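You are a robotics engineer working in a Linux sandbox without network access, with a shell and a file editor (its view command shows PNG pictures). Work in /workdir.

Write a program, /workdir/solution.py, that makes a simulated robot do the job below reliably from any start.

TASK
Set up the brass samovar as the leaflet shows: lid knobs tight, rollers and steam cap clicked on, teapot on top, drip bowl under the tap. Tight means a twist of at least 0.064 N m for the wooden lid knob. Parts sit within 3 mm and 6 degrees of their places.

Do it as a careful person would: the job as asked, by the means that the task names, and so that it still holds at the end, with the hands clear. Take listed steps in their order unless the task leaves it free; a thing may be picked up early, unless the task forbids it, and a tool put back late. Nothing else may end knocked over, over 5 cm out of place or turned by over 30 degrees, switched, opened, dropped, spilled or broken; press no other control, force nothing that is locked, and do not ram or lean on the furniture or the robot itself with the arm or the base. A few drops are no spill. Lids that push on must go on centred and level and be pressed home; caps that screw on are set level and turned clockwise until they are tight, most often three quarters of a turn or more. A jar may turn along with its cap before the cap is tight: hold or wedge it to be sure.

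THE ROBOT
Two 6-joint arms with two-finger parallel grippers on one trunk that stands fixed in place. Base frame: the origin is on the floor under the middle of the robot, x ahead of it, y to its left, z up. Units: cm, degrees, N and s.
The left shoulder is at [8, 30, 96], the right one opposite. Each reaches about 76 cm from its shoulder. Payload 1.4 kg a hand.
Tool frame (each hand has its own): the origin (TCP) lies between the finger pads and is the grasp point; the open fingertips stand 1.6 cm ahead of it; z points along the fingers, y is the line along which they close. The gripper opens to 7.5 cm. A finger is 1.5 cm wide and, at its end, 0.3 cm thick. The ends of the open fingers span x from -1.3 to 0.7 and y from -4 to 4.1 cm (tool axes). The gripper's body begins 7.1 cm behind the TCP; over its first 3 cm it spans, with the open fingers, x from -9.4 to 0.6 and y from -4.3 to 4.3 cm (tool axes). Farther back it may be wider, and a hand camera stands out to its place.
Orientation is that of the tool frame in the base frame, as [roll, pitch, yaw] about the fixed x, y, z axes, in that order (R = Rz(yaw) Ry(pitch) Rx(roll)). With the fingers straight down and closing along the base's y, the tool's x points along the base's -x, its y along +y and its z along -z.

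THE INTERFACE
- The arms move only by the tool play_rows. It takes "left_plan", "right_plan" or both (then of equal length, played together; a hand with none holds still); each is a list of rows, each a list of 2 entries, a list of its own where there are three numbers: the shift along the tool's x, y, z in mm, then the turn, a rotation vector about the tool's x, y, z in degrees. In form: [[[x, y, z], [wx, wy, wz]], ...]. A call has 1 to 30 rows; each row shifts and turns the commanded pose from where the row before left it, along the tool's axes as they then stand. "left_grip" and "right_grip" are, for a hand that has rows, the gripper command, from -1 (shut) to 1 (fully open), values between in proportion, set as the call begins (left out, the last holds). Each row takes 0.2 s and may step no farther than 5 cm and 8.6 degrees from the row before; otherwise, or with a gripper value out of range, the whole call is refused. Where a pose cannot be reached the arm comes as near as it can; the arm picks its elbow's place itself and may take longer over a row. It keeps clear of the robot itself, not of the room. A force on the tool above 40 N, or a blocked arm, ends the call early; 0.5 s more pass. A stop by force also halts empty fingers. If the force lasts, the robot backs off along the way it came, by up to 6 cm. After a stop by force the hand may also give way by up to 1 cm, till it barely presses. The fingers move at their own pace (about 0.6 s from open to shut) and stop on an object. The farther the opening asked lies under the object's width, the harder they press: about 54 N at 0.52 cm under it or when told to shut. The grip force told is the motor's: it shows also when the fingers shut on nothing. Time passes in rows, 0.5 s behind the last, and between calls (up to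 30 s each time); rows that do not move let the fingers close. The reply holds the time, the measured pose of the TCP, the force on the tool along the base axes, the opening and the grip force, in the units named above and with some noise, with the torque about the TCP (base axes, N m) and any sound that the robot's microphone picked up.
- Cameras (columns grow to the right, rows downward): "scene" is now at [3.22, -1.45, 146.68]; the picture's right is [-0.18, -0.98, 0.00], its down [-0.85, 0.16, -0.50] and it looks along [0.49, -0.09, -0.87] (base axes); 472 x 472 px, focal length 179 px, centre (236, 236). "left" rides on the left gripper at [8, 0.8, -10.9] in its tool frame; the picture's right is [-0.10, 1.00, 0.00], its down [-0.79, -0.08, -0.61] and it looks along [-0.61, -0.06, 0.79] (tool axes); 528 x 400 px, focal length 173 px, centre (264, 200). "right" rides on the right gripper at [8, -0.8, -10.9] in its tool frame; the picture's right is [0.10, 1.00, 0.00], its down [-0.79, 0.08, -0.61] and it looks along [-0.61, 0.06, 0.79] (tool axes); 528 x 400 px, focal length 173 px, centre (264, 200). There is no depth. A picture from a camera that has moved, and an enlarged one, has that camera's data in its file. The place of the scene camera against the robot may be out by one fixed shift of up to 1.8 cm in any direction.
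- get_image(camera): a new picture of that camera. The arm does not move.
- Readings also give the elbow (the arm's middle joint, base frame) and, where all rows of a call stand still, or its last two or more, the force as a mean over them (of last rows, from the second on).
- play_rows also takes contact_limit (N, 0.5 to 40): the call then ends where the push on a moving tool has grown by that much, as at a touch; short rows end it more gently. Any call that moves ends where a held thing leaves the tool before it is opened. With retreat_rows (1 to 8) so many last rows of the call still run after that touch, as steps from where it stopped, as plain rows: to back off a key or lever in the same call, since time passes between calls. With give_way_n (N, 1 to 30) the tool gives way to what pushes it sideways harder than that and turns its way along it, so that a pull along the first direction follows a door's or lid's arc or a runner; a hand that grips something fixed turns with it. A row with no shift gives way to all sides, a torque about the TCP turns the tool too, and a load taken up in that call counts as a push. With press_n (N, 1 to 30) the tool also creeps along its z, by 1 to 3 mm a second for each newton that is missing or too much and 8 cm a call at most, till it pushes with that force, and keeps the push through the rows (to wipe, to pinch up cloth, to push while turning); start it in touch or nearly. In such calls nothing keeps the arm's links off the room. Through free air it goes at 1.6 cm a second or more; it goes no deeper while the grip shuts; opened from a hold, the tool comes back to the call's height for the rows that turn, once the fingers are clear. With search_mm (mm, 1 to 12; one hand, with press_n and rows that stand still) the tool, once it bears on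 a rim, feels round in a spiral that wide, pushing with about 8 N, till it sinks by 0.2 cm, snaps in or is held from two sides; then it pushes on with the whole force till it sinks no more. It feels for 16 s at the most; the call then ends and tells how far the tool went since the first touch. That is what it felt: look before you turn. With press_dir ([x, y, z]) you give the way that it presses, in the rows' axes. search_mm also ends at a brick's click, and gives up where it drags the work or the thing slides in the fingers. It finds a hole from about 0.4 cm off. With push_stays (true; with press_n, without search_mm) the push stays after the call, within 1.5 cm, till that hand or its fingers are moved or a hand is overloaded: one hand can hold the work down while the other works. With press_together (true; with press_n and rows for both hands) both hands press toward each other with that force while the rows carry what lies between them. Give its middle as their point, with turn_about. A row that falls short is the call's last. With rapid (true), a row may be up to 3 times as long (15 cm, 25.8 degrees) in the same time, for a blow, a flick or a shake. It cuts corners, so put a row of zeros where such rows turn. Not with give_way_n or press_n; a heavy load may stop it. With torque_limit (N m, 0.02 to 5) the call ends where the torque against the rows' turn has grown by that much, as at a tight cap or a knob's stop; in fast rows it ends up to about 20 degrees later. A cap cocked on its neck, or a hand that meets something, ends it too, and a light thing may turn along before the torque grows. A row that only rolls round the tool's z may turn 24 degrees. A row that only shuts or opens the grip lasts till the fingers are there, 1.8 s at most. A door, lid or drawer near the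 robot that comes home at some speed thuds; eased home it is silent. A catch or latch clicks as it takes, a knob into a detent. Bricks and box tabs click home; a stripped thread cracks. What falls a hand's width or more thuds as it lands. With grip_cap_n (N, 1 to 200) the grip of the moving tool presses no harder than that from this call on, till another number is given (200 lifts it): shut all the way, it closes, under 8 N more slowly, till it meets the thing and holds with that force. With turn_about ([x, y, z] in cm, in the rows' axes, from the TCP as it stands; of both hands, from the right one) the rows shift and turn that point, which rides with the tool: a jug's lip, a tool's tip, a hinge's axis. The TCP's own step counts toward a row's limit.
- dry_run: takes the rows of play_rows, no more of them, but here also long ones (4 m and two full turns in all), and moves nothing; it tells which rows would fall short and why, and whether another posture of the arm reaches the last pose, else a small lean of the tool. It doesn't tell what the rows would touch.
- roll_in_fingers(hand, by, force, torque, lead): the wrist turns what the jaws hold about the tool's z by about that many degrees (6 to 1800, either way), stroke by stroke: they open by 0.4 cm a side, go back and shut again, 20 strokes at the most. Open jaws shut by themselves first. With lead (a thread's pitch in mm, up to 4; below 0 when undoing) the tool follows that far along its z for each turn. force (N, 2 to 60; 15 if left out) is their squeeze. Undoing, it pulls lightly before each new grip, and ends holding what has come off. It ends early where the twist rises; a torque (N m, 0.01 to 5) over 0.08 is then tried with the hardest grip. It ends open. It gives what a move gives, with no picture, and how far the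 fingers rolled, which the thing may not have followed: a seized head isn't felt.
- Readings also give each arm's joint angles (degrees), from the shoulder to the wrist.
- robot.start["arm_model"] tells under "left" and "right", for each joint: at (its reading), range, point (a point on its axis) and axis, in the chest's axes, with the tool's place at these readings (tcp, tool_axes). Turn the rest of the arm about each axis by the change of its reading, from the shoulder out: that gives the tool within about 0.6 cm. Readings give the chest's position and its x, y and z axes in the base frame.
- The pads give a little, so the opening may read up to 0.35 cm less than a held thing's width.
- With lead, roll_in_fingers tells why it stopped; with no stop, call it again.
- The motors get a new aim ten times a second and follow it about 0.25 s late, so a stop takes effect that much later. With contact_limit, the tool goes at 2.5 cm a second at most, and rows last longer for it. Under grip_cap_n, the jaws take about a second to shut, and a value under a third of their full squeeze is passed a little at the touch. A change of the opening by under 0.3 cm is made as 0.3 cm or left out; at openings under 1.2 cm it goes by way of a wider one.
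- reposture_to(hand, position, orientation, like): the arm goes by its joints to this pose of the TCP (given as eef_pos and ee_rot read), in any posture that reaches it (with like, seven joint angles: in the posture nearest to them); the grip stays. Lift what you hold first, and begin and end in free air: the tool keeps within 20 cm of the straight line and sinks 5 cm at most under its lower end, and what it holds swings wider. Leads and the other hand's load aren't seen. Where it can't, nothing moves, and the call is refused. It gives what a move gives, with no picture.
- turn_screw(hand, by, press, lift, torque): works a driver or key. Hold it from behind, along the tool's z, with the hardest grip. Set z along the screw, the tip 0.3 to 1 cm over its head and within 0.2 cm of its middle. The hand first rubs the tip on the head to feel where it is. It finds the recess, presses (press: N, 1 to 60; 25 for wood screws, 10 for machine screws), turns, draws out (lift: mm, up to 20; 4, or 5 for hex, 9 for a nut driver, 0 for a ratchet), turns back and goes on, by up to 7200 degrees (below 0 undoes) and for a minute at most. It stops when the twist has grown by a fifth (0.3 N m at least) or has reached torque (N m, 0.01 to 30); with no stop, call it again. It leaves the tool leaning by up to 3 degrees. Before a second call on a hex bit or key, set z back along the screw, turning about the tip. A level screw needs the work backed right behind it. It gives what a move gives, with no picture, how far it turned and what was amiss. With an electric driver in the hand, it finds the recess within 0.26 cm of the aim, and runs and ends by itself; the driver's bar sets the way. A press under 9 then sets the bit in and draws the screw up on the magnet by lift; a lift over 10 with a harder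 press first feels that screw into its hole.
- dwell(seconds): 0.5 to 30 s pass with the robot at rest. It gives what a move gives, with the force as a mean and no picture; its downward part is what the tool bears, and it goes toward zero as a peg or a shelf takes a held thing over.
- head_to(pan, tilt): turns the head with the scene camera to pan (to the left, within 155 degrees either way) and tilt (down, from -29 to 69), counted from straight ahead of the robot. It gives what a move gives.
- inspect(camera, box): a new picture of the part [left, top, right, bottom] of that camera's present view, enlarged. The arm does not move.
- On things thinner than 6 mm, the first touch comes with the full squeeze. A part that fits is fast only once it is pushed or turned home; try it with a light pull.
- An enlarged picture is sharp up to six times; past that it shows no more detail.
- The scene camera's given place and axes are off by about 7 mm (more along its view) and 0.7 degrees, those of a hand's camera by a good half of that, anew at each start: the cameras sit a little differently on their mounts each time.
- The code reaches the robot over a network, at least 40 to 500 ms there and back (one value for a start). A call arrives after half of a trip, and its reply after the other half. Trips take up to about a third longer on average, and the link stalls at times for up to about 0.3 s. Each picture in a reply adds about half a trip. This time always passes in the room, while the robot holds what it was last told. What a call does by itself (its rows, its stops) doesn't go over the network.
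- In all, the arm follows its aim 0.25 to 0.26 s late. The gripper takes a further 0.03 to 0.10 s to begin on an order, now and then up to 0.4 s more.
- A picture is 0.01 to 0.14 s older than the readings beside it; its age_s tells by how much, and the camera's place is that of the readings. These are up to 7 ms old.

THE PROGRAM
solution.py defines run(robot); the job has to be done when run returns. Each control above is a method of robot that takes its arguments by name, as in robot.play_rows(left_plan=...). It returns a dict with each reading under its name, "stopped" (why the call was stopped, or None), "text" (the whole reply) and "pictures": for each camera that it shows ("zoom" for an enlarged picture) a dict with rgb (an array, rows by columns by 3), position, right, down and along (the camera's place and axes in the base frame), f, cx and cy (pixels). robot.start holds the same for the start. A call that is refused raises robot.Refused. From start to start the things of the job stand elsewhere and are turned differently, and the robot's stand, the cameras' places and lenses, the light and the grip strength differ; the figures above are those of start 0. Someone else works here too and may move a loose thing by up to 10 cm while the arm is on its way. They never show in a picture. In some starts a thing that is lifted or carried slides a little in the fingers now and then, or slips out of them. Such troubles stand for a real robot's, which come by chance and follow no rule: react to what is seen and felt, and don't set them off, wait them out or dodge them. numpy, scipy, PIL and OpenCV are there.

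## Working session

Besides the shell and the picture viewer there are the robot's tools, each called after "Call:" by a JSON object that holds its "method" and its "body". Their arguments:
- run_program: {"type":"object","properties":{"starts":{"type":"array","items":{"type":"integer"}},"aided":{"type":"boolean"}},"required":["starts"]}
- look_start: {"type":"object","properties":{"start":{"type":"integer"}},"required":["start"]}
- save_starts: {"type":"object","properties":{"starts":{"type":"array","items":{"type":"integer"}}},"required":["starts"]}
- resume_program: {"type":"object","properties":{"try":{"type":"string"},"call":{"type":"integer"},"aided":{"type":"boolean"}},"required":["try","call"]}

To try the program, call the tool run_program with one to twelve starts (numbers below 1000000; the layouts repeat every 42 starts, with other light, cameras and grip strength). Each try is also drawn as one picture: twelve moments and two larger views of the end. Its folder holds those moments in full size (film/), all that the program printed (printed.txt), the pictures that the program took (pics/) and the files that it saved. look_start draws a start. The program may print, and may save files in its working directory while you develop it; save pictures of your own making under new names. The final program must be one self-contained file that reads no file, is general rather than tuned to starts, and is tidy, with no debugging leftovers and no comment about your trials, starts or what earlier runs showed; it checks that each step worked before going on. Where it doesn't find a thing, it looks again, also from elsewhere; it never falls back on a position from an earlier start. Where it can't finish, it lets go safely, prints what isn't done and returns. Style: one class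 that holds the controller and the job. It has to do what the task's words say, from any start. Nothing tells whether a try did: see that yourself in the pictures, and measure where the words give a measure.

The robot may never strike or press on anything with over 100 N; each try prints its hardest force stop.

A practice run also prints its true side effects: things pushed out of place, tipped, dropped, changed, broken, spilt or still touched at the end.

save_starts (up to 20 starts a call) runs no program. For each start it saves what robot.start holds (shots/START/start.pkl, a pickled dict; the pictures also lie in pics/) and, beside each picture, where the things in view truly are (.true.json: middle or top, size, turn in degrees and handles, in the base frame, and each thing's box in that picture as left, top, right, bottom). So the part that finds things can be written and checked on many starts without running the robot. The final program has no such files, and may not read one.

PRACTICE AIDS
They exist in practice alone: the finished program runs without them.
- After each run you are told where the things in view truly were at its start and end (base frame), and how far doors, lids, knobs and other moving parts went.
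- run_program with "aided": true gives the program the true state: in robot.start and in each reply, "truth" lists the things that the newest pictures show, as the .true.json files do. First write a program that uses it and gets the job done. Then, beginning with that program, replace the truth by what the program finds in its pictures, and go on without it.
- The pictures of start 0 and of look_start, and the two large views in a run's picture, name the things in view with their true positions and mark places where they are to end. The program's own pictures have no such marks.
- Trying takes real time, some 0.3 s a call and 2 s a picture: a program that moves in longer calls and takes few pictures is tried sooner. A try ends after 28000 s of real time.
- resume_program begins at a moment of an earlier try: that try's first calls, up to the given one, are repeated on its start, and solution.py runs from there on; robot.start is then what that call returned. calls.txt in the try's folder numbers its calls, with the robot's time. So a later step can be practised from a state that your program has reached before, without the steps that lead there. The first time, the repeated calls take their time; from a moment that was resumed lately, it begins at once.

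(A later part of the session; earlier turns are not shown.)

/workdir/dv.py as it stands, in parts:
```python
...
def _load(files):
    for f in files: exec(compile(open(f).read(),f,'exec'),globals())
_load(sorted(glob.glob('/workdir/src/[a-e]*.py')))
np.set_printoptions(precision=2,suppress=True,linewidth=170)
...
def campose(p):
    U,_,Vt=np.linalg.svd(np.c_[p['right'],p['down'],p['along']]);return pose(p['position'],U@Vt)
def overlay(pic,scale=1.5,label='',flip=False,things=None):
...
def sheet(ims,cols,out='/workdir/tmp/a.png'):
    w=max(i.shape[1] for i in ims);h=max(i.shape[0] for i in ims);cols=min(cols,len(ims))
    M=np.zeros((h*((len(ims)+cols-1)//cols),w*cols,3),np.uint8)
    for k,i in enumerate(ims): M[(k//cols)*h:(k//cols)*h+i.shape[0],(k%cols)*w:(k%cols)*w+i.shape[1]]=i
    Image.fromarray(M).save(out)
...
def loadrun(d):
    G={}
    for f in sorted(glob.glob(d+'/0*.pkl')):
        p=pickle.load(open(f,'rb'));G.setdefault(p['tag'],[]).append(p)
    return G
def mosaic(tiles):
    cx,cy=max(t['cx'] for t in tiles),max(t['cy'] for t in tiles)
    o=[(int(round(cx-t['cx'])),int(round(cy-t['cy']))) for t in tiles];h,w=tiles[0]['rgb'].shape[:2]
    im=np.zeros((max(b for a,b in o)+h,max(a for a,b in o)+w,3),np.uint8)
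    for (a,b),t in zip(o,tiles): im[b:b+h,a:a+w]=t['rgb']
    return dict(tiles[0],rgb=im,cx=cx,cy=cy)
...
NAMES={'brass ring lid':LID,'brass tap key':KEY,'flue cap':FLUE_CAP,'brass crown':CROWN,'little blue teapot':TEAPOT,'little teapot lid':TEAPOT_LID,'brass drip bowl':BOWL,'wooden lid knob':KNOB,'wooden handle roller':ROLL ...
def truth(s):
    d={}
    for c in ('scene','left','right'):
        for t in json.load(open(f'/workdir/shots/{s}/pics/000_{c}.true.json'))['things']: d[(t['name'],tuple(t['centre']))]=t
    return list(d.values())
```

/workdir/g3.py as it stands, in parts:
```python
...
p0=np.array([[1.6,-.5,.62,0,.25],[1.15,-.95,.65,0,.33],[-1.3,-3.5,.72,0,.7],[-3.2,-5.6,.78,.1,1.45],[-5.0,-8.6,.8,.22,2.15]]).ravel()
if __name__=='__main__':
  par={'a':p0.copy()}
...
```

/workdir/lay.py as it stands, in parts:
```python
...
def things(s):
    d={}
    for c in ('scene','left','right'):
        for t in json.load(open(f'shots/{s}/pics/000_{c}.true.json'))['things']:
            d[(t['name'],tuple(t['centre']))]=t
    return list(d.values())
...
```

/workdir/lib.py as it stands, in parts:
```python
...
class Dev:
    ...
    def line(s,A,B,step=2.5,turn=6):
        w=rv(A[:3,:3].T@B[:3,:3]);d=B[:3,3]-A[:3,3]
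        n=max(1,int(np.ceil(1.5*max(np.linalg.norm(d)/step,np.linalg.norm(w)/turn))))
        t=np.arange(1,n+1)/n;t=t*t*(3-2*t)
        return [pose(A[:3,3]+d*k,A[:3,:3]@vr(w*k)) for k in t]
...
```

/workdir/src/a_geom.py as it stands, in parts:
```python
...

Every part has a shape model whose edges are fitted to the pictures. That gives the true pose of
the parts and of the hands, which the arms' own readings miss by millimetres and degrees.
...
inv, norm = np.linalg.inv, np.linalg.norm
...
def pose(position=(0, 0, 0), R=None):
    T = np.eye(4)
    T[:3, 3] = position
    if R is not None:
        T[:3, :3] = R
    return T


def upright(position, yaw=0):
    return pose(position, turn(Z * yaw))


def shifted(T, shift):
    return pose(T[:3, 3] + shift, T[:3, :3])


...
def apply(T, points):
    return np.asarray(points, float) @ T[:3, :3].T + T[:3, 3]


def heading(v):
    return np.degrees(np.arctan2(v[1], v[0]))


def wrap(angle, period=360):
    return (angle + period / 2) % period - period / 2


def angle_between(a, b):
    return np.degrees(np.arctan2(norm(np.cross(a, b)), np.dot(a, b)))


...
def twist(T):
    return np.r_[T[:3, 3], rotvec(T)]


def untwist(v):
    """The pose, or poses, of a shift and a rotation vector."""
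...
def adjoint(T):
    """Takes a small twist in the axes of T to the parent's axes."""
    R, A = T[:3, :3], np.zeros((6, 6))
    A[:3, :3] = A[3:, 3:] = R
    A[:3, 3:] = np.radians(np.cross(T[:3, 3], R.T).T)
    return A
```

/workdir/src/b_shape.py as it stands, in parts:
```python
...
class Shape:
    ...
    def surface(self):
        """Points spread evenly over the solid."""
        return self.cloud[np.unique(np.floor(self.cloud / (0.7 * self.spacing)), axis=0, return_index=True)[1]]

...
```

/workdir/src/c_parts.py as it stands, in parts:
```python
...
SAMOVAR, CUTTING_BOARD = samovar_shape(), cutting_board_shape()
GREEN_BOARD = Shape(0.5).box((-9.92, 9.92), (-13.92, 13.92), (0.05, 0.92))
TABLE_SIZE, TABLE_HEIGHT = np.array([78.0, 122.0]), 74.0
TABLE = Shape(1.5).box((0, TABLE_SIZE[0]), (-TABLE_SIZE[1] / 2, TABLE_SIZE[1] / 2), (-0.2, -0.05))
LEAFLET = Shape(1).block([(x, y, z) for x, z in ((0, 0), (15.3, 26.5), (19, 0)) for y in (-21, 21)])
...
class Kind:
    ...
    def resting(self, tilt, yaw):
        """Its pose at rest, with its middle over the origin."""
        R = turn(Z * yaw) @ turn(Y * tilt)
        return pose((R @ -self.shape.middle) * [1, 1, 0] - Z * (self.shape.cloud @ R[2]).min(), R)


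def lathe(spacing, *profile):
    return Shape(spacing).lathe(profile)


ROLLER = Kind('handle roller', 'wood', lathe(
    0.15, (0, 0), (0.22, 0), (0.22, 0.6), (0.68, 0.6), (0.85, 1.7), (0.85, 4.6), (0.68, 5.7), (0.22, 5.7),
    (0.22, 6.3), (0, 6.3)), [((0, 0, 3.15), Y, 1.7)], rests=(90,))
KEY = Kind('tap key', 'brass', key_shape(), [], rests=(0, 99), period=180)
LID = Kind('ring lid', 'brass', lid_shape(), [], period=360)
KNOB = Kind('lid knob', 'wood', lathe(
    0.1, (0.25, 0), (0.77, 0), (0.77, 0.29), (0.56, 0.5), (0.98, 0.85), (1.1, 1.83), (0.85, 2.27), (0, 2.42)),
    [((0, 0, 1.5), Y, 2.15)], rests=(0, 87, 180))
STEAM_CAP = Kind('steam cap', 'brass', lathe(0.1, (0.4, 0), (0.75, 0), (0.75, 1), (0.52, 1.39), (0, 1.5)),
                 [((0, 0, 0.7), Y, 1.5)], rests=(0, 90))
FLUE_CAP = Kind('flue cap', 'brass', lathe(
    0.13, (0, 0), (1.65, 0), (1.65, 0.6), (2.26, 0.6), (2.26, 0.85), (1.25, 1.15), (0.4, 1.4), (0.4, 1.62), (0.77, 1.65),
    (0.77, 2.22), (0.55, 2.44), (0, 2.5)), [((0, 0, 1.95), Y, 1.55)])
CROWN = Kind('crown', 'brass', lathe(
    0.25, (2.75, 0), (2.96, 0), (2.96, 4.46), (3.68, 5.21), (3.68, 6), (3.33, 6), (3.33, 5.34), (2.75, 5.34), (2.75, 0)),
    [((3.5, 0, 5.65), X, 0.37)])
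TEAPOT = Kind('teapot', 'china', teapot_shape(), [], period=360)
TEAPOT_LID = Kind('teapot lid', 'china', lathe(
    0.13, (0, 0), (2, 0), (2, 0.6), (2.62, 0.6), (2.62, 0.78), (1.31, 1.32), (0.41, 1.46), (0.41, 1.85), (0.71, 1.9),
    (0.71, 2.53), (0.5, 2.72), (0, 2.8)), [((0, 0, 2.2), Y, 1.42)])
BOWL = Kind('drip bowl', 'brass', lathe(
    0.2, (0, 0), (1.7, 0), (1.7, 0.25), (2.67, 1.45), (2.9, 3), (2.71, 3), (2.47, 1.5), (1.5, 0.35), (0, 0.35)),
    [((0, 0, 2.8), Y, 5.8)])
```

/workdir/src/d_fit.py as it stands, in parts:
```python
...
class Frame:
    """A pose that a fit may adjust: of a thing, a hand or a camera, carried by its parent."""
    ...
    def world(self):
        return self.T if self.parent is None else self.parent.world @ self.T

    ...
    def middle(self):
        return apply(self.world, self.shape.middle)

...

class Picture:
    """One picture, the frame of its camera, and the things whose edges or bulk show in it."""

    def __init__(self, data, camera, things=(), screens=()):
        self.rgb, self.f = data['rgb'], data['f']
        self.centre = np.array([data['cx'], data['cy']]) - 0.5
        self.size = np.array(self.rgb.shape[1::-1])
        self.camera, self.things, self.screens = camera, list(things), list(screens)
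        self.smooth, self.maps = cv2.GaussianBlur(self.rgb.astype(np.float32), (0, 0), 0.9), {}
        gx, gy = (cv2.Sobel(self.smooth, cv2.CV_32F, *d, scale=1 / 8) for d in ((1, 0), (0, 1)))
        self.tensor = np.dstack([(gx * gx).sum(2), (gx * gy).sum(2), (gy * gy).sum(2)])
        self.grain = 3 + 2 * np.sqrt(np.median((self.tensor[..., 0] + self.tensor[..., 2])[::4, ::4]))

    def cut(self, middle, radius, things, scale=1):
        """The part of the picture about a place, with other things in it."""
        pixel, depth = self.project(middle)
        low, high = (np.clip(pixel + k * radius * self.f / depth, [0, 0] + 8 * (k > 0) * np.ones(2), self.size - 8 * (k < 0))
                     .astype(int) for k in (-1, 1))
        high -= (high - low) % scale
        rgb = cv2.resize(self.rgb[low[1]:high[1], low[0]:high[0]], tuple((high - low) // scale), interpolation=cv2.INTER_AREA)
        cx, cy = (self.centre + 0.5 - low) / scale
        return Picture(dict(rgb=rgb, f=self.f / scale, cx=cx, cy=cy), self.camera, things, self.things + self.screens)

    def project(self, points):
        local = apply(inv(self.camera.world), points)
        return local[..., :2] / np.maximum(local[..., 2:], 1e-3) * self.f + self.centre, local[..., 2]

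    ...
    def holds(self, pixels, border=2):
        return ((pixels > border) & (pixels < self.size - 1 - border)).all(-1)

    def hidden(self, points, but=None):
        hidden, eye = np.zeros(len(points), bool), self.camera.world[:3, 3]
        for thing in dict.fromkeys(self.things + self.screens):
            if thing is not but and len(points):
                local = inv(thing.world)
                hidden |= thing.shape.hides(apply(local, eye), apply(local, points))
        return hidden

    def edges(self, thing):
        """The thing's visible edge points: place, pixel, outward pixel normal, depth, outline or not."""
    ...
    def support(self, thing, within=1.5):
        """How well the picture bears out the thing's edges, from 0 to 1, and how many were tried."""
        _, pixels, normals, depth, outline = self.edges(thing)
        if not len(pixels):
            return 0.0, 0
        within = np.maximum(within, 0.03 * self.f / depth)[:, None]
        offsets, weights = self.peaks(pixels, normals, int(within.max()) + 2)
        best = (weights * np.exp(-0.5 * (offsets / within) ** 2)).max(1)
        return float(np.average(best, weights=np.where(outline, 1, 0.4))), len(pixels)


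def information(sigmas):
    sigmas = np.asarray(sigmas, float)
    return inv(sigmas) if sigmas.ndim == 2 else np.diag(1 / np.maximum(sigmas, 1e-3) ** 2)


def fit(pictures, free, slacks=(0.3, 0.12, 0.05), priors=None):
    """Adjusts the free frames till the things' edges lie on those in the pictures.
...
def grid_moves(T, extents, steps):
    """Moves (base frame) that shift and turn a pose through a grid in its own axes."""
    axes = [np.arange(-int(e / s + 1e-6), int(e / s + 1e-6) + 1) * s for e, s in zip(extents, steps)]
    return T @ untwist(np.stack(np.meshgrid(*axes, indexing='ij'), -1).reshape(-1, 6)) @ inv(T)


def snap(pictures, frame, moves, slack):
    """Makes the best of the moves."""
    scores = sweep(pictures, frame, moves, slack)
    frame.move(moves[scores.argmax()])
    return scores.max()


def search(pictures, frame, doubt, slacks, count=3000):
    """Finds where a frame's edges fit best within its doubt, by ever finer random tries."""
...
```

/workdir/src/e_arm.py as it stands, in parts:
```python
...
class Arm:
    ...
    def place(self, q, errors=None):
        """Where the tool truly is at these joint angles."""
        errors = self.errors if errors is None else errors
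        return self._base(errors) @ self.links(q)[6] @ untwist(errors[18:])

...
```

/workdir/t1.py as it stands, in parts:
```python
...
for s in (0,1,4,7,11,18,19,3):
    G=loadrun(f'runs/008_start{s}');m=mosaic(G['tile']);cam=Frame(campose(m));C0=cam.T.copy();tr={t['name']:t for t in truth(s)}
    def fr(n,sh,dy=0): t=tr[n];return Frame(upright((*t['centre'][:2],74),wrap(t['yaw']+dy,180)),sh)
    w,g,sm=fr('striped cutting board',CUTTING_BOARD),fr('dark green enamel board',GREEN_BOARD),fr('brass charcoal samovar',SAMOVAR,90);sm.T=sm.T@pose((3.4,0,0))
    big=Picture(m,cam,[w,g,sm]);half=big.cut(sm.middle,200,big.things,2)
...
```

View /workdir/tmp/a.png

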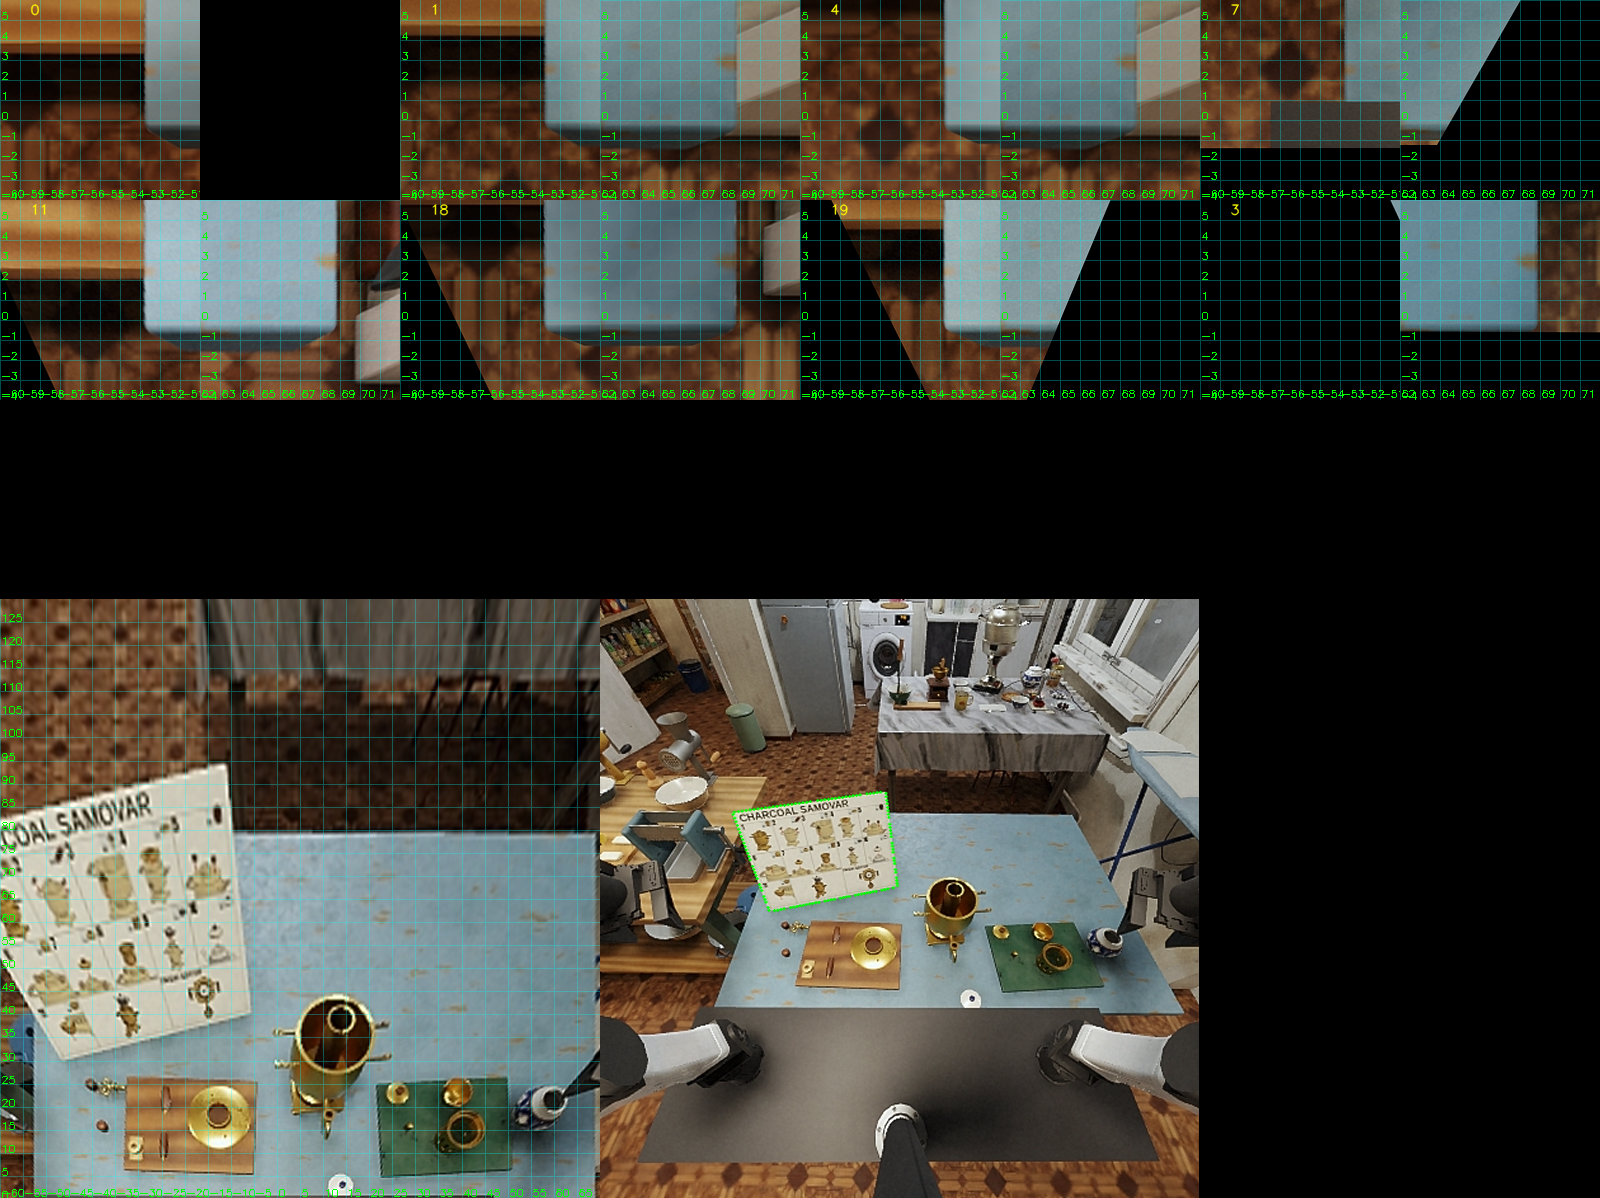

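```bash
cd /workdir; sed -i 's/^TABLE_SIZE, TABLE_HEIGHT = .*/TABLE_SIZE, TABLE_HEIGHT = np.array([80.0, 121.6]), 74.0/; s/(-TABLE_SIZE\[1\] \/ 2, TABLE_SIZE\[1\] \/ 2), (-0.2, -0.05))/(-TABLE_SIZE[1] \/ 2, TABLE_SIZE[1] \/ 2), (-3, -0.12))/; s/^LEAFLET = .*/LEAFLET = Shape(1).block([(x, y, z) for x, z in ((0, 0), (15.3, 26.5), (19.3, 0)) for y in (-21, 21)])/' src/c_parts.py
cat > t2.py <<'EOF'
from dv import *
def setup(s):
    G=loadrun(f'runs/008_start{s}');m=mosaic(G['tile']);cam=Frame(campose(m));tr={t['name']:t for t in truth(s)}
    def fr(n,sh,dy=0): t=tr[n];return Frame(upright((*t['centre'][:2],74),wrap(t['yaw']+dy,180)),sh)
    w,g,sm=fr('striped cutting board',CUTTING_BOARD),fr('dark green enamel board',GREEN_BOARD),fr('brass charcoal samovar',SAMOVAR,90);sm.T=sm.T@pose((3.4,0,0))
    big=Picture(m,cam,[w,g,sm]);half=big.cut(sm.middle,200,big.things,2)
    search([half],cam,[1.2,1.2,1.5,.7,.7,.7],(1.2,.6,.3,.15))
    fit([big],{cam:[2,2,2,1,1,1],w:[.04,.04,0,0,0,.4],g:[.04,.04,0,0,0,.4],sm:[.1,.05,0,0,0,.4]},(.3,.15,.1,.06))
    return G,big,w,g,sm
if __name__=='__main__':
  ims=[]
  for s in (0,1,4,7,11,18,19,3):
    G,big,w,g,sm=setup(s)
    def col(P):
        px=big.project(P)[0];px=px[big.holds(px)].astype(int);return np.log(big.smooth[px[:,1],px[:,0]]+8)
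    im=np.full((330,440,3),255,np.uint8)
    def draw(c,k):
        for a in c[RANDOM.permutation(len(c))[:250]]: cv2.circle(im,(int(160+(a[0]-a[1])*250),int(260-(a[1]-a[2])*140)),1,k,-1)
    gr=np.array([(x,y,0) for x in np.arange(-9,9,.7) for y in np.arange(-13,13,.7)])
    bw=col(apply(w.T,gr*[1,.12,0]+[0,2.2,1]));draw(bw,(255,150,0));draw(col(apply(g.T,gr*[.2,1,0]+[-7,0,1])),(0,160,0));draw(col(apply(sm.T,gr+[15,-25,0])),(0,150,255))
    for t in truth(s):
        k=NAMES.get(t['name'])
        if k is None: continue
        if k is ROLLER: P=np.array(t['centre'])+np.c_[RANDOM.uniform(-2,2,80),RANDOM.uniform(-.5,.5,80),np.zeros(80)]
        elif k is KNOB: P=np.array(t['centre'])+RANDOM.uniform(-.5,.5,(60,3))
        elif k is KEY: continue
        else: P=(k.shape.surface-k.shape.middle)*.85+t['centre'];P=P[RANDOM.permutation(len(P))[:70]]
        draw(col(P),dict(wood=(200,0,0),brass=(0,0,0),china=(200,0,200))[k.colour])
    cv2.line(im,(160,0),(160,330),(150,)*3);cv2.line(im,(0,260),(440,260),(150,)*3);cv2.line(im,(285,0),(285,330),(150,)*3);cv2.line(im,(0,120),(440,120),(150,)*3);cv2.putText(im,str(s),(3,14),0,.5,(0,0,0))
    ims.append(im)
  sheet(ims,4)
EOF
rm -f tmp/a.png; python3 t2.py
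```

```text
(no output)
```

View /workdir/tmp/a.png

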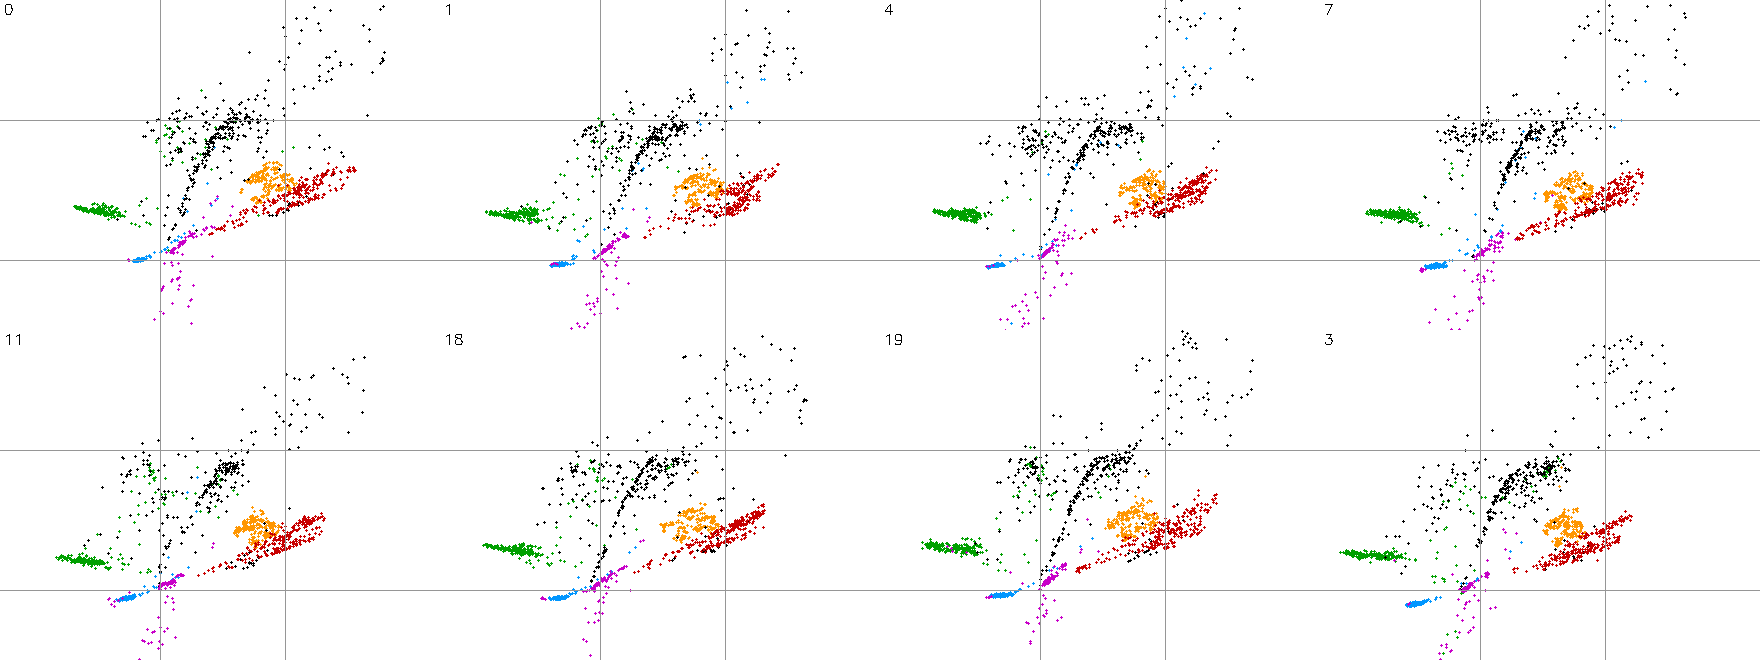

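```bash
cd /workdir; python3 - <<'EOF'
s=open('src/d_fit.py').read()
s=s.replace('''class Picture:''','''class Part(Frame):
    """A part of the job: loose, held (a hand is its parent) or set in its place."""

    def __init__(self, kind, T):
        super().__init__(T, kind.shape)
        self.kind, self.set, self.doubt = kind, False, None


class Picture:''')
s=s.replace('''        self.camera, self.things, self.screens = camera, list(things), list(screens)
''','''        self.camera, self.things, self.screens = camera, list(things), list(screens)
        self.cast = data.get('cast', np.zeros(2))
''')
s=s.replace("dict(rgb=rgb, f=self.f / scale, cx=cx, cy=cy), self.camera, things, self.things + self.screens)","dict(rgb=rgb, f=self.f / scale, cx=cx, cy=cy, cast=self.cast), self.camera, things,\n                       self.things + self.screens)")
s=s.replace('''    def hidden(self, points, but=None):
        hidden, eye = np.zeros(len(points), bool), self.camera.world[:3, 3]
        for thing in dict.fromkeys(self.things + self.screens):
            if thing is not but and len(points):
''','''    def sample(self, image, points):
        """The image's values where the points show, for those in the picture."""
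        pixels = self.project(points)[0]
        u, v = np.round(np.clip(pixels, 0, self.size - 1)).astype(int).T
        return (image[v, u].T * self.holds(pixels)).T

    @cached_property
    def chroma(self):
        return -np.diff(np.log(self.smooth + 8)).astype(np.float32)

    def coloured(self, colour):
        red, yellow = np.moveaxis(self.chroma - self.cast, -1, 0)
        if colour == 'brass':
            return (yellow > 0.3 + 1.1 * np.maximum(red, 0)) & (red > -0.15)
        if colour == 'wood':
            return (red > 0.2) & (yellow < 0.95 * red)
        return (red > -0.07) & (red < 0.2) & (yellow < 0.3)

    def hidden(self, points, but=None):
        hidden, eye = np.zeros(len(points), bool), self.camera.world[:3, 3]
        for thing in dict.fromkeys(self.things + self.screens):
            if thing is not but and len(points):
''')
s=s.replace('''def information(sigmas):''','''    def tint(self, part):
        """The share of the part's visible surface that has its colour."""
        points = apply(part.world, part.shape.surface[::len(part.shape.surface) // 200 + 1])
        points = points[self.holds(self.project(points)[0]) & ~self.hidden(points, but=part)]
        return float(self.sample(self.coloured(part.kind.colour), points).mean()) if len(points) else 0.0


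def doubt_about(frame, shifts, turns):
    """A covariance in a thing's own axes, from deviations along and about the base's axes at its middle."""
    A = inv(adjoint(frame.world)) @ adjoint(pose(frame.middle))
    return A @ np.diag(np.maximum(np.r_[shifts, turns], 0.01) ** 2) @ A.T


def information(sigmas):''').replace("len(pixels)\n\n\n    def tint","len(pixels)\n\n    def tint")
open('src/d_fit.py','w').write(s)
s=open('src/c_parts.py').read()
s=s.replace('''def lathe(spacing''','''    def yaws(self, tilt, step):
        """The turns that make it look different at this tilt."""
        return np.arange(0, (self.period or 1) if tilt % 180 == 0 else 180 if self is ROLLER else 360, step)


def lathe(spacing''').replace(".min(), R)\n\n\n    def yaws",".min(), R)\n\n    def yaws")
s+='''KINDS = (LID, TEAPOT, CROWN, BOWL, TEAPOT_LID, FLUE_CAP, ROLLER, ROLLER, KEY, KNOB, KNOB, STEAM_CAP)
'''
s=s.replace("GREEN_BOARD = ","BOARD_HALF = np.array([10, 14])\nGREEN_BOARD = ")
open('src/c_parts.py','w').write(s)
EOF
cat > src/g_see.py <<'EOF'

    # ------------------------------------------------------------ seeing the table

    def floor(self, points, reach=0.0):
        """The height of the table or board under the points, or within reach of them."""
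        height = np.full(np.shape(points)[:-1], TABLE_HEIGHT)
        for board in self.boards:
            height += (np.abs(apply(inv(board.T), points)[..., :2]) - BOARD_HALF).max(-1) < reach
        return height

    def mosaic(self):
        """The table as the head sees it, put together from enlarged pictures."""
        whole = self.robot.get_image(camera='scene')['pictures']['scene']
        self.head.parent.T = camera_pose(whole)
        picture = Picture(whole, self.head)
        corners = picture.project(np.array(list(itertools.product((18, 74), (-72, 58), (74, 82)))))[0]
        side = int(picture.size.min() // 6)
        low, high = np.clip(corners.min(0), 0, None).astype(int), np.minimum(corners.max(0), picture.size - side + 1)
        tiles = [[self.robot.inspect(camera='scene', box=[u, v, u + side, v + side])['pictures']['zoom']
                  for u in range(low[0], int(high[0]), side)] for v in range(low[1], int(high[1]), side)]
        rgb = np.vstack([np.hstack([tile['rgb'] for tile in row]) for row in tiles])
        return Picture(dict(tiles[0][0], rgb=rgb), self.head)

    def locate_fixture(self, picture, shape, xs, ys, yaws, step):
        """The best place for an upright thing within the ranges, block by block."""
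        best = -1, None
        for x, y in itertools.product(np.arange(xs[0] + 7, xs[1] + 7, 14), np.arange(ys[0] + 7, ys[1] + 7, 14)):
            for yaw in yaws:
                thing = Frame(upright((x, y, TABLE_HEIGHT), yaw), shape)
                picture.things = [thing]
                score = snap([picture], thing, grid_moves(thing.T, (7, 7, 0, 0, 0, 4), (step, step, 1, 1, 1, 2)), step)
                best = max(best, (score, thing), key=first)
        return best[1]

    def find_fixtures(self, picture):
        """Finds the samovar, the boards, the table and the leaflet, and by them the head camera's true pose."""
        coarse = picture.cut(np.array([50, 0, TABLE_HEIGHT]), 200, [], 3)
        self.samovar = self.locate_fixture(coarse, SAMOVAR, (32, 74), (-28, 14), (-9, 0, 9), 0.5)
        x, y = self.samovar.T[:2, 3]
        self.boards = [self.locate_fixture(coarse, shape, (x - 22, x + 6), (y + side - 14, y + side + 14), (-9, 0, 9), 0.6)
                       for shape, side in ((CUTTING_BOARD, 29), (GREEN_BOARD, -29))]
        self.table = self.locate_fixture(coarse, TABLE, (x - 38, x - 10), (y - 14, y + 14), (0,), 0.7)
        coarse.things = picture.things = [self.samovar, *self.boards, self.table]
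        free = {thing: [1, 1, 0, 0, 0, 2] for thing in picture.things}
        fit([coarse], {self.head: [1.3, 1.3, 1.5, 0.7, 0.7, 0.7], **free}, (1, 0.7, 0.5, 0.3))
        for thing in picture.things:
            search([coarse], thing, [0.4, 0.4, 0, 0, 0, 1.5], (0.4, 0.2), 500)
        fit([picture], {self.head: [1.3, 1.3, 1.5, 0.7, 0.7, 0.7], **free}, (0.4, 0.25, 0.15, 0.1, 0.06),
            {self.head: np.eye(4)})
        if min(picture.support(thing)[0] for thing in picture.things[:3]) < 0.45:
            raise Failed('the samovar and its boards were not found')
        x, y = self.boards[0].T[:2, 3]
        self.leaflet = self.locate_fixture(coarse, LEAFLET, (x + 8, x + 36), (y - 12, y + 16), (-18, -9, 0, 9, 18), 0.7)
        self.fixtures = picture.things + [self.leaflet]

    def resting_doubt(self, part, shift, yaw):
        """How far a part's pose may be off, given that it rests on the table or leans on a board's edge."""
        spread = self.floor(apply(part.T, part.shape.surface[::20]))
        if spread.min() < spread.max() and part.kind is not KEY or part.kind is KEY and part.T[2, 2] < 0.7:
            return doubt_about(part, (shift, shift, 0.4), (9, 9, yaw))
        lean = 0.5 if abs(part.T[2, 2]) > 0.7 else 4
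        return doubt_about(part, (shift, shift, 0.06), (lean, lean, yaw))

    def guesses(self, picture, kind, spots):
        """The likeliest poses of a kind of part at the spots, by its colour and its edges."""
        size = int(kind.shape.reach * picture.f / norm(spots.mean(0) - picture.camera.world[:3, 3])) + 1
        share = cv2.blur(picture.coloured(kind.colour).astype(np.float32), (size, size))
        spots = spots[picture.sample(share, spots + Z * min(kind.shape.middle[2], 0.6 * kind.shape.reach)) > 0.1]
        blocks, found = np.floor(spots[:, :2] / 9) @ [1, 1000], []
        for block in np.unique(blocks):
            here = spots[blocks == block]
            for tilt in kind.rests:
                for yaw in kind.yaws(tilt, 360 if kind is LID else 20):
                    part = Part(kind, shifted(kind.resting(tilt, yaw), here.mean(0)))
                    picture.things, picture.screens = [part], []
                    found.append((snap([picture], part, untwist(np.c_[here - here.mean(0), 0 * here]), 0.2), part))
        chosen = []
        for _, part in sorted(found, key=first, reverse=True):
            near = [other for other in chosen if norm(other.middle - part.middle) < 0.7 * kind.shape.reach]
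            if len(near) < 3 and all(angle_between(other.T[:3, 2], part.T[:3, 2]) > 50 for other in near):
                chosen.append(part)
        return chosen[:8]

    def refine(self, picture, part):
        """Fits a guess closely and returns how sure it is."""
        view = picture.cut(part.middle, part.shape.reach + 2, [part])
        search([view], part, self.resting_doubt(part, 0.25, 8), (0.2, 0.12, 0.07), 600)
        fit([view], {part: self.resting_doubt(part, 0.25, 8)}, (0.15, 0.08))
        if part.kind.period and part.T[2, 2] > 0.7:
            tries, start = [], part.T
            for yaw in np.arange(0, part.kind.period, 4):
                part.T = start @ upright((0, 0, 0), yaw)
                tries.append((view.support(part)[0], part.T))
            part.T = max(tries, key=first)[1]
            fit([view], {part: self.resting_doubt(part, 0.25, 4)}, (0.15, 0.08))
        support, count = view.support(part)
        return support * min(1.0, 0.3 + view.tint(part)) * (count > 15)

    def find_parts(self, picture):
        """Finds the loose parts afresh, the larger ones first."""
        self.parts = [part for part in self.parts if part.set or part.parent]
        xs, ys = np.arange(0.3, 50, 0.3), np.arange(0.3 - TABLE_SIZE[1] / 2, TABLE_SIZE[1] / 2, 0.3)
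        spots = apply(self.table.T, np.stack(np.meshgrid(xs, ys, 0), -1).reshape(-1, 3))
        spots[:, 2] = self.floor(spots)
        picture.things, picture.screens = [], self.fixtures + self.parts
        spots = spots[picture.holds(picture.project(spots)[0]) & ~picture.hidden(spots + 1.2 * Z)]
        picture.cast = np.median(picture.sample(picture.chroma, spots), 0) - [-0.13, -0.02]
        coarse = picture.cut(spots.mean(0), 200, [], 2)
        for kind in dict.fromkeys(KINDS):
            wanted = KINDS.count(kind) - sum(part.kind is kind for part in self.parts)
            picture.screens = self.fixtures + self.parts
            scored = [(self.refine(picture, part), part) for part in self.guesses(coarse, kind, spots)] if wanted else []
            self.scored(kind, scored)
            for score, part in sorted(scored, key=first, reverse=True):
                taken = cKDTree(np.vstack([apply(t.world, t.shape.surface) for t in self.parts + [self.samovar]]))
                clash = (taken.query(apply(part.T, part.shape.surface[::5]), distance_upper_bound=0.3)[0] < 0.3).mean()
                if wanted and score > 0.4 and clash < 0.1:
                    self.parts.append(part)
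                    picture.screens, wanted = [part], wanted - 1
                    spots = spots[~picture.hidden(spots + 0.7 * Z)]
EOF
cat > src/f_head.py <<'EOF'


# ---------------------------------------------------------------- the controller and the job

class Failed(Exception):
    """A step did not work out."""


class SamovarJob:
    """Holds what is known of the robot and the table, and does the job."""

    def __init__(self, robot):
        self.robot, self.reply = robot, robot.start
        self.head = Frame(np.eye(4), parent=Frame(np.eye(4)))
        self.fixtures, self.boards, self.parts = [], [], []
EOF
cat >> src/a_geom.py <<'EOF'


def first(items):
    return items[0]


def camera_pose(picture):
    U, _, V = np.linalg.svd(np.c_[picture['right'], picture['down'], picture['along']])
    return pose(picture['position'], U @ V)
EOF
python3 - <<'EOF'
s=open('/workdir/dv.py').read()
s=s.replace("""_load(sorted(glob.glob('/workdir/src/[a-e]*.py')))""","""open('/workdir/tmp/full.py','w').write(''.join(open(f).read() for f in sorted(glob.glob('/workdir/src/*.py')))) if os.getcwd()=='/workdir' else 0
_load(['/workdir/tmp/full.py'])""")
open('/workdir/dv.py','w').write(s)
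EOF
cat > t3.py <<'EOF'
from dv import *
ims=[]
for s in [int(a) for a in sys.argv[1:]]:
    G=loadrun(f'runs/008_start{s}');m=mosaic(G['tile'])
    class R: start={}
    J=SamovarJob.__new__(SamovarJob);J.head=Frame(np.eye(4),parent=Frame(campose(m)));J.parts=[];J.boards=[]
    big=Picture(m,J.head);t0=time.time();J.find_fixtures(big);t1=time.time()
    tr=truth(s);ts=[t for t in tr if 'charcoal' in t['name']][0];tw=[t for t in tr if 'cutting' in t['name']][0]
    Tt=upright((*ts['centre'][:2],74),ts['yaw']+90)@pose((3.4,0,0));M=Tt@inv(J.samovar.T)
    a=heading(np.array(tw['centre'])-Tt[:3,3])-heading(J.boards[0].T[:3,3]-J.samovar.T[:3,3]);M=upright(Tt[:3,3],a)@pose(-J.samovar.T[:3,3])
    print(f'== {s} sam err',twist(inv(Tt)@J.samovar.T),'map yaw',round(a,2),'table',apply(M,J.table.T[:3,3]),'leaf',apply(M,J.leaflet.middle),round(t1-t0,1))
    def scored(kind,sc):
        out=''
        for v,p in sorted(sc,key=first,reverse=True)[:4]:
            c=apply(M,p.middle);e=[(norm(c-t['centre']),t) for t in tr if NAMES.get(t['name']) is kind];d,t=min(e,key=first) if e else(9,0)
            tl=angle_between(p.T[:3,2],Z)
            out+=f" [{v:.2f} d{d:.2f} t{tl:.0f}/{t['tilt']}"+(f" y{wrap(heading(p.T[:3,0])-t['yaw']-90,kind.period):.0f}" if kind.period and tl<45 else'')+']' if d<1.2 else f' {v:.2f}'
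        print('  ',kind.name,out)
    J.scored=scored;J.find_parts(big);print('  found',len(J.parts),round(time.time()-t1,1))
    big.things=J.parts+J.fixtures;ims.append(overlay(big,1500/big.size[0],str(s))[:560])
sheet(ims,1)
EOF
rm -f tmp/a.png; python3 t3.py 0 1 4 7
```

```text
== 0 sam err [ 0.4  -2.34 -0.    0.   -0.   -0.55] map yaw 0.51 table [32.78 -8.06 74.  ] leaf [76.67 19.9  87.25] 1.0
   ring lid  [0.68 d0.14 t1/0 y-0] 0.20 0.13 0.13
   teapot  [0.77 d0.45 t1/0 y0] 0.17 0.16 0.16
   crown  [0.72 d0.08 t0/0] 0.27 0.18 0.12
   drip bowl  [0.68 d0.06 t0/0] 0.42 0.12 0.10
   teapot lid  [0.98 d0.33 t18/18] 0.22 0.19 0.11
   flue cap  [0.83 d0.13 t1/0] 0.29 0.20 0.17
   handle roller  [0.47 d0.25 t91/0] [0.38 d0.42 t93/0] [0.36 d0.29 t93/0] 0.28
   tap key  [0.53 d0.13 t2/0 y-13] 0.44 0.43 0.27
   lid knob  [0.70 d0.08 t1/0] [0.68 d0.39 t100/0] [0.54 d0.17 t179/0] [0.48 d0.12 t0/0]
   steam cap  [0.76 d0.10 t0/0] [0.59 d0.28 t92/0] [0.38 d0.22 t89/0] 0.21
  found 11 12.0
== 1 sam err [-0.95  1.13 -0.    0.   -0.   -0.21] map yaw -0.29 table [ 33.34 -13.16  74.  ] leaf [73.19 23.15 87.25] 1.1
   ring lid  [0.64 d0.17 t0/0 y1] 0.17 0.12 0.11
   teapot  [0.72 d1.04 t1/0 y1] 0.32 0.17 0.13
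   crown  [0.71 d0.04 t0/0] 0.25 0.21 0.12
   drip bowl  0.72 [0.66 d0.11 t1/0] 0.39 0.16
   teapot lid  [0.95 d0.11 t0/0] 0.19 0.14 0.08
   flue cap  [0.72 d0.21 t1/0] 0.34 0.13 0.11
   handle roller  [0.45 d0.28 t88/0] [0.43 d0.25 t88/0] 0.25 0.20
   tap key  [0.64 d0.15 t1/0 y1] 0.38 0.29 0.22
   lid knob  [0.62 d0.26 t82/180] [0.51 d0.33 t0/180] [0.41 d0.11 t180/0] [0.35 d0.13 t88/0]
   steam cap  [0.65 d0.09 t0/0] [0.49 d0.23 t96/0] [0.28 d0.30 t84/0] 0.19
  found 12 12.4
== 4 sam err [ 2.33 -0.27 -0.    0.   -0.   -0.17] map yaw -0.38 table [ 22.63 -12.94  74.  ] leaf [69.93 21.4  87.25] 1.3
   ring lid  [0.67 d0.10 t0/0 y0] 0.12 0.11 0.10
   teapot  [0.55 d0.43 t0/0 y-65] 0.28 0.22 0.15
   crown  [0.75 d0.16 t0/0] 0.21 0.16 0.16
   drip bowl  [0.67 d0.17 t2/0] 0.55 0.37 0.16
   teapot lid  [0.86 d0.50 t17/17] 0.19 0.17 0.10
   flue cap  [0.77 d0.48 t1/0] 0.18 0.15 0.14
   handle roller  [0.49 d0.28 t95/0] [0.40 d0.18 t91/0] 0.27 0.22
   tap key  [0.69 d0.14 t1/0 y-0] 0.27 0.27 0.21
   lid knob  [0.67 d0.11 t88/87] [0.55 d0.13 t87/87] [0.42 d0.32 t179/87] [0.42 d0.35 t0/87]
   steam cap  [0.63 d0.08 t0/0] [0.50 d0.07 t97/0] [0.44 d0.37 t93/0] 0.21
  found 11 13.6
== 7 sam err [ 0.26  0.1  -0.    0.   -0.    0.15] map yaw -0.21 table [ 19.52 -12.98  74.  ] leaf [62.63 23.29 87.25] 1.1
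   ring lid  [0.72 d0.09 t1/0 y0] 0.14 0.14 0.12
   teapot  [0.64 d0.39 t0/0 y-1] 0.18 0.16 0.12
   crown  [0.71 d0.13 t0/0] 0.16 0.16 0.09
   drip bowl  [0.73 d0.10 t0/0] 0.61 0.41 0.13
   teapot lid  [0.74 d0.03 t0/0] 0.27 0.12 0.11
   flue cap  [0.84 d0.09 t1/0] 0.20 0.18 0.05
   handle roller  [0.51 d0.32 t90/0] [0.51 d0.30 t89/0] [0.45 d0.34 t90/0] 0.25
   tap key  [0.57 d0.30 t92/99] 0.23 0.23 0.22
   lid knob  [0.72 d0.13 t0/0] [0.57 d0.11 t0/0] [0.56 d0.21 t180/0] [0.52 d0.26 t76/0]
   steam cap  [0.76 d0.08 t0/0] [0.65 d0.33 t70/0] [0.49 d0.33 t90/0] 0.47
  found 12 12.3
```

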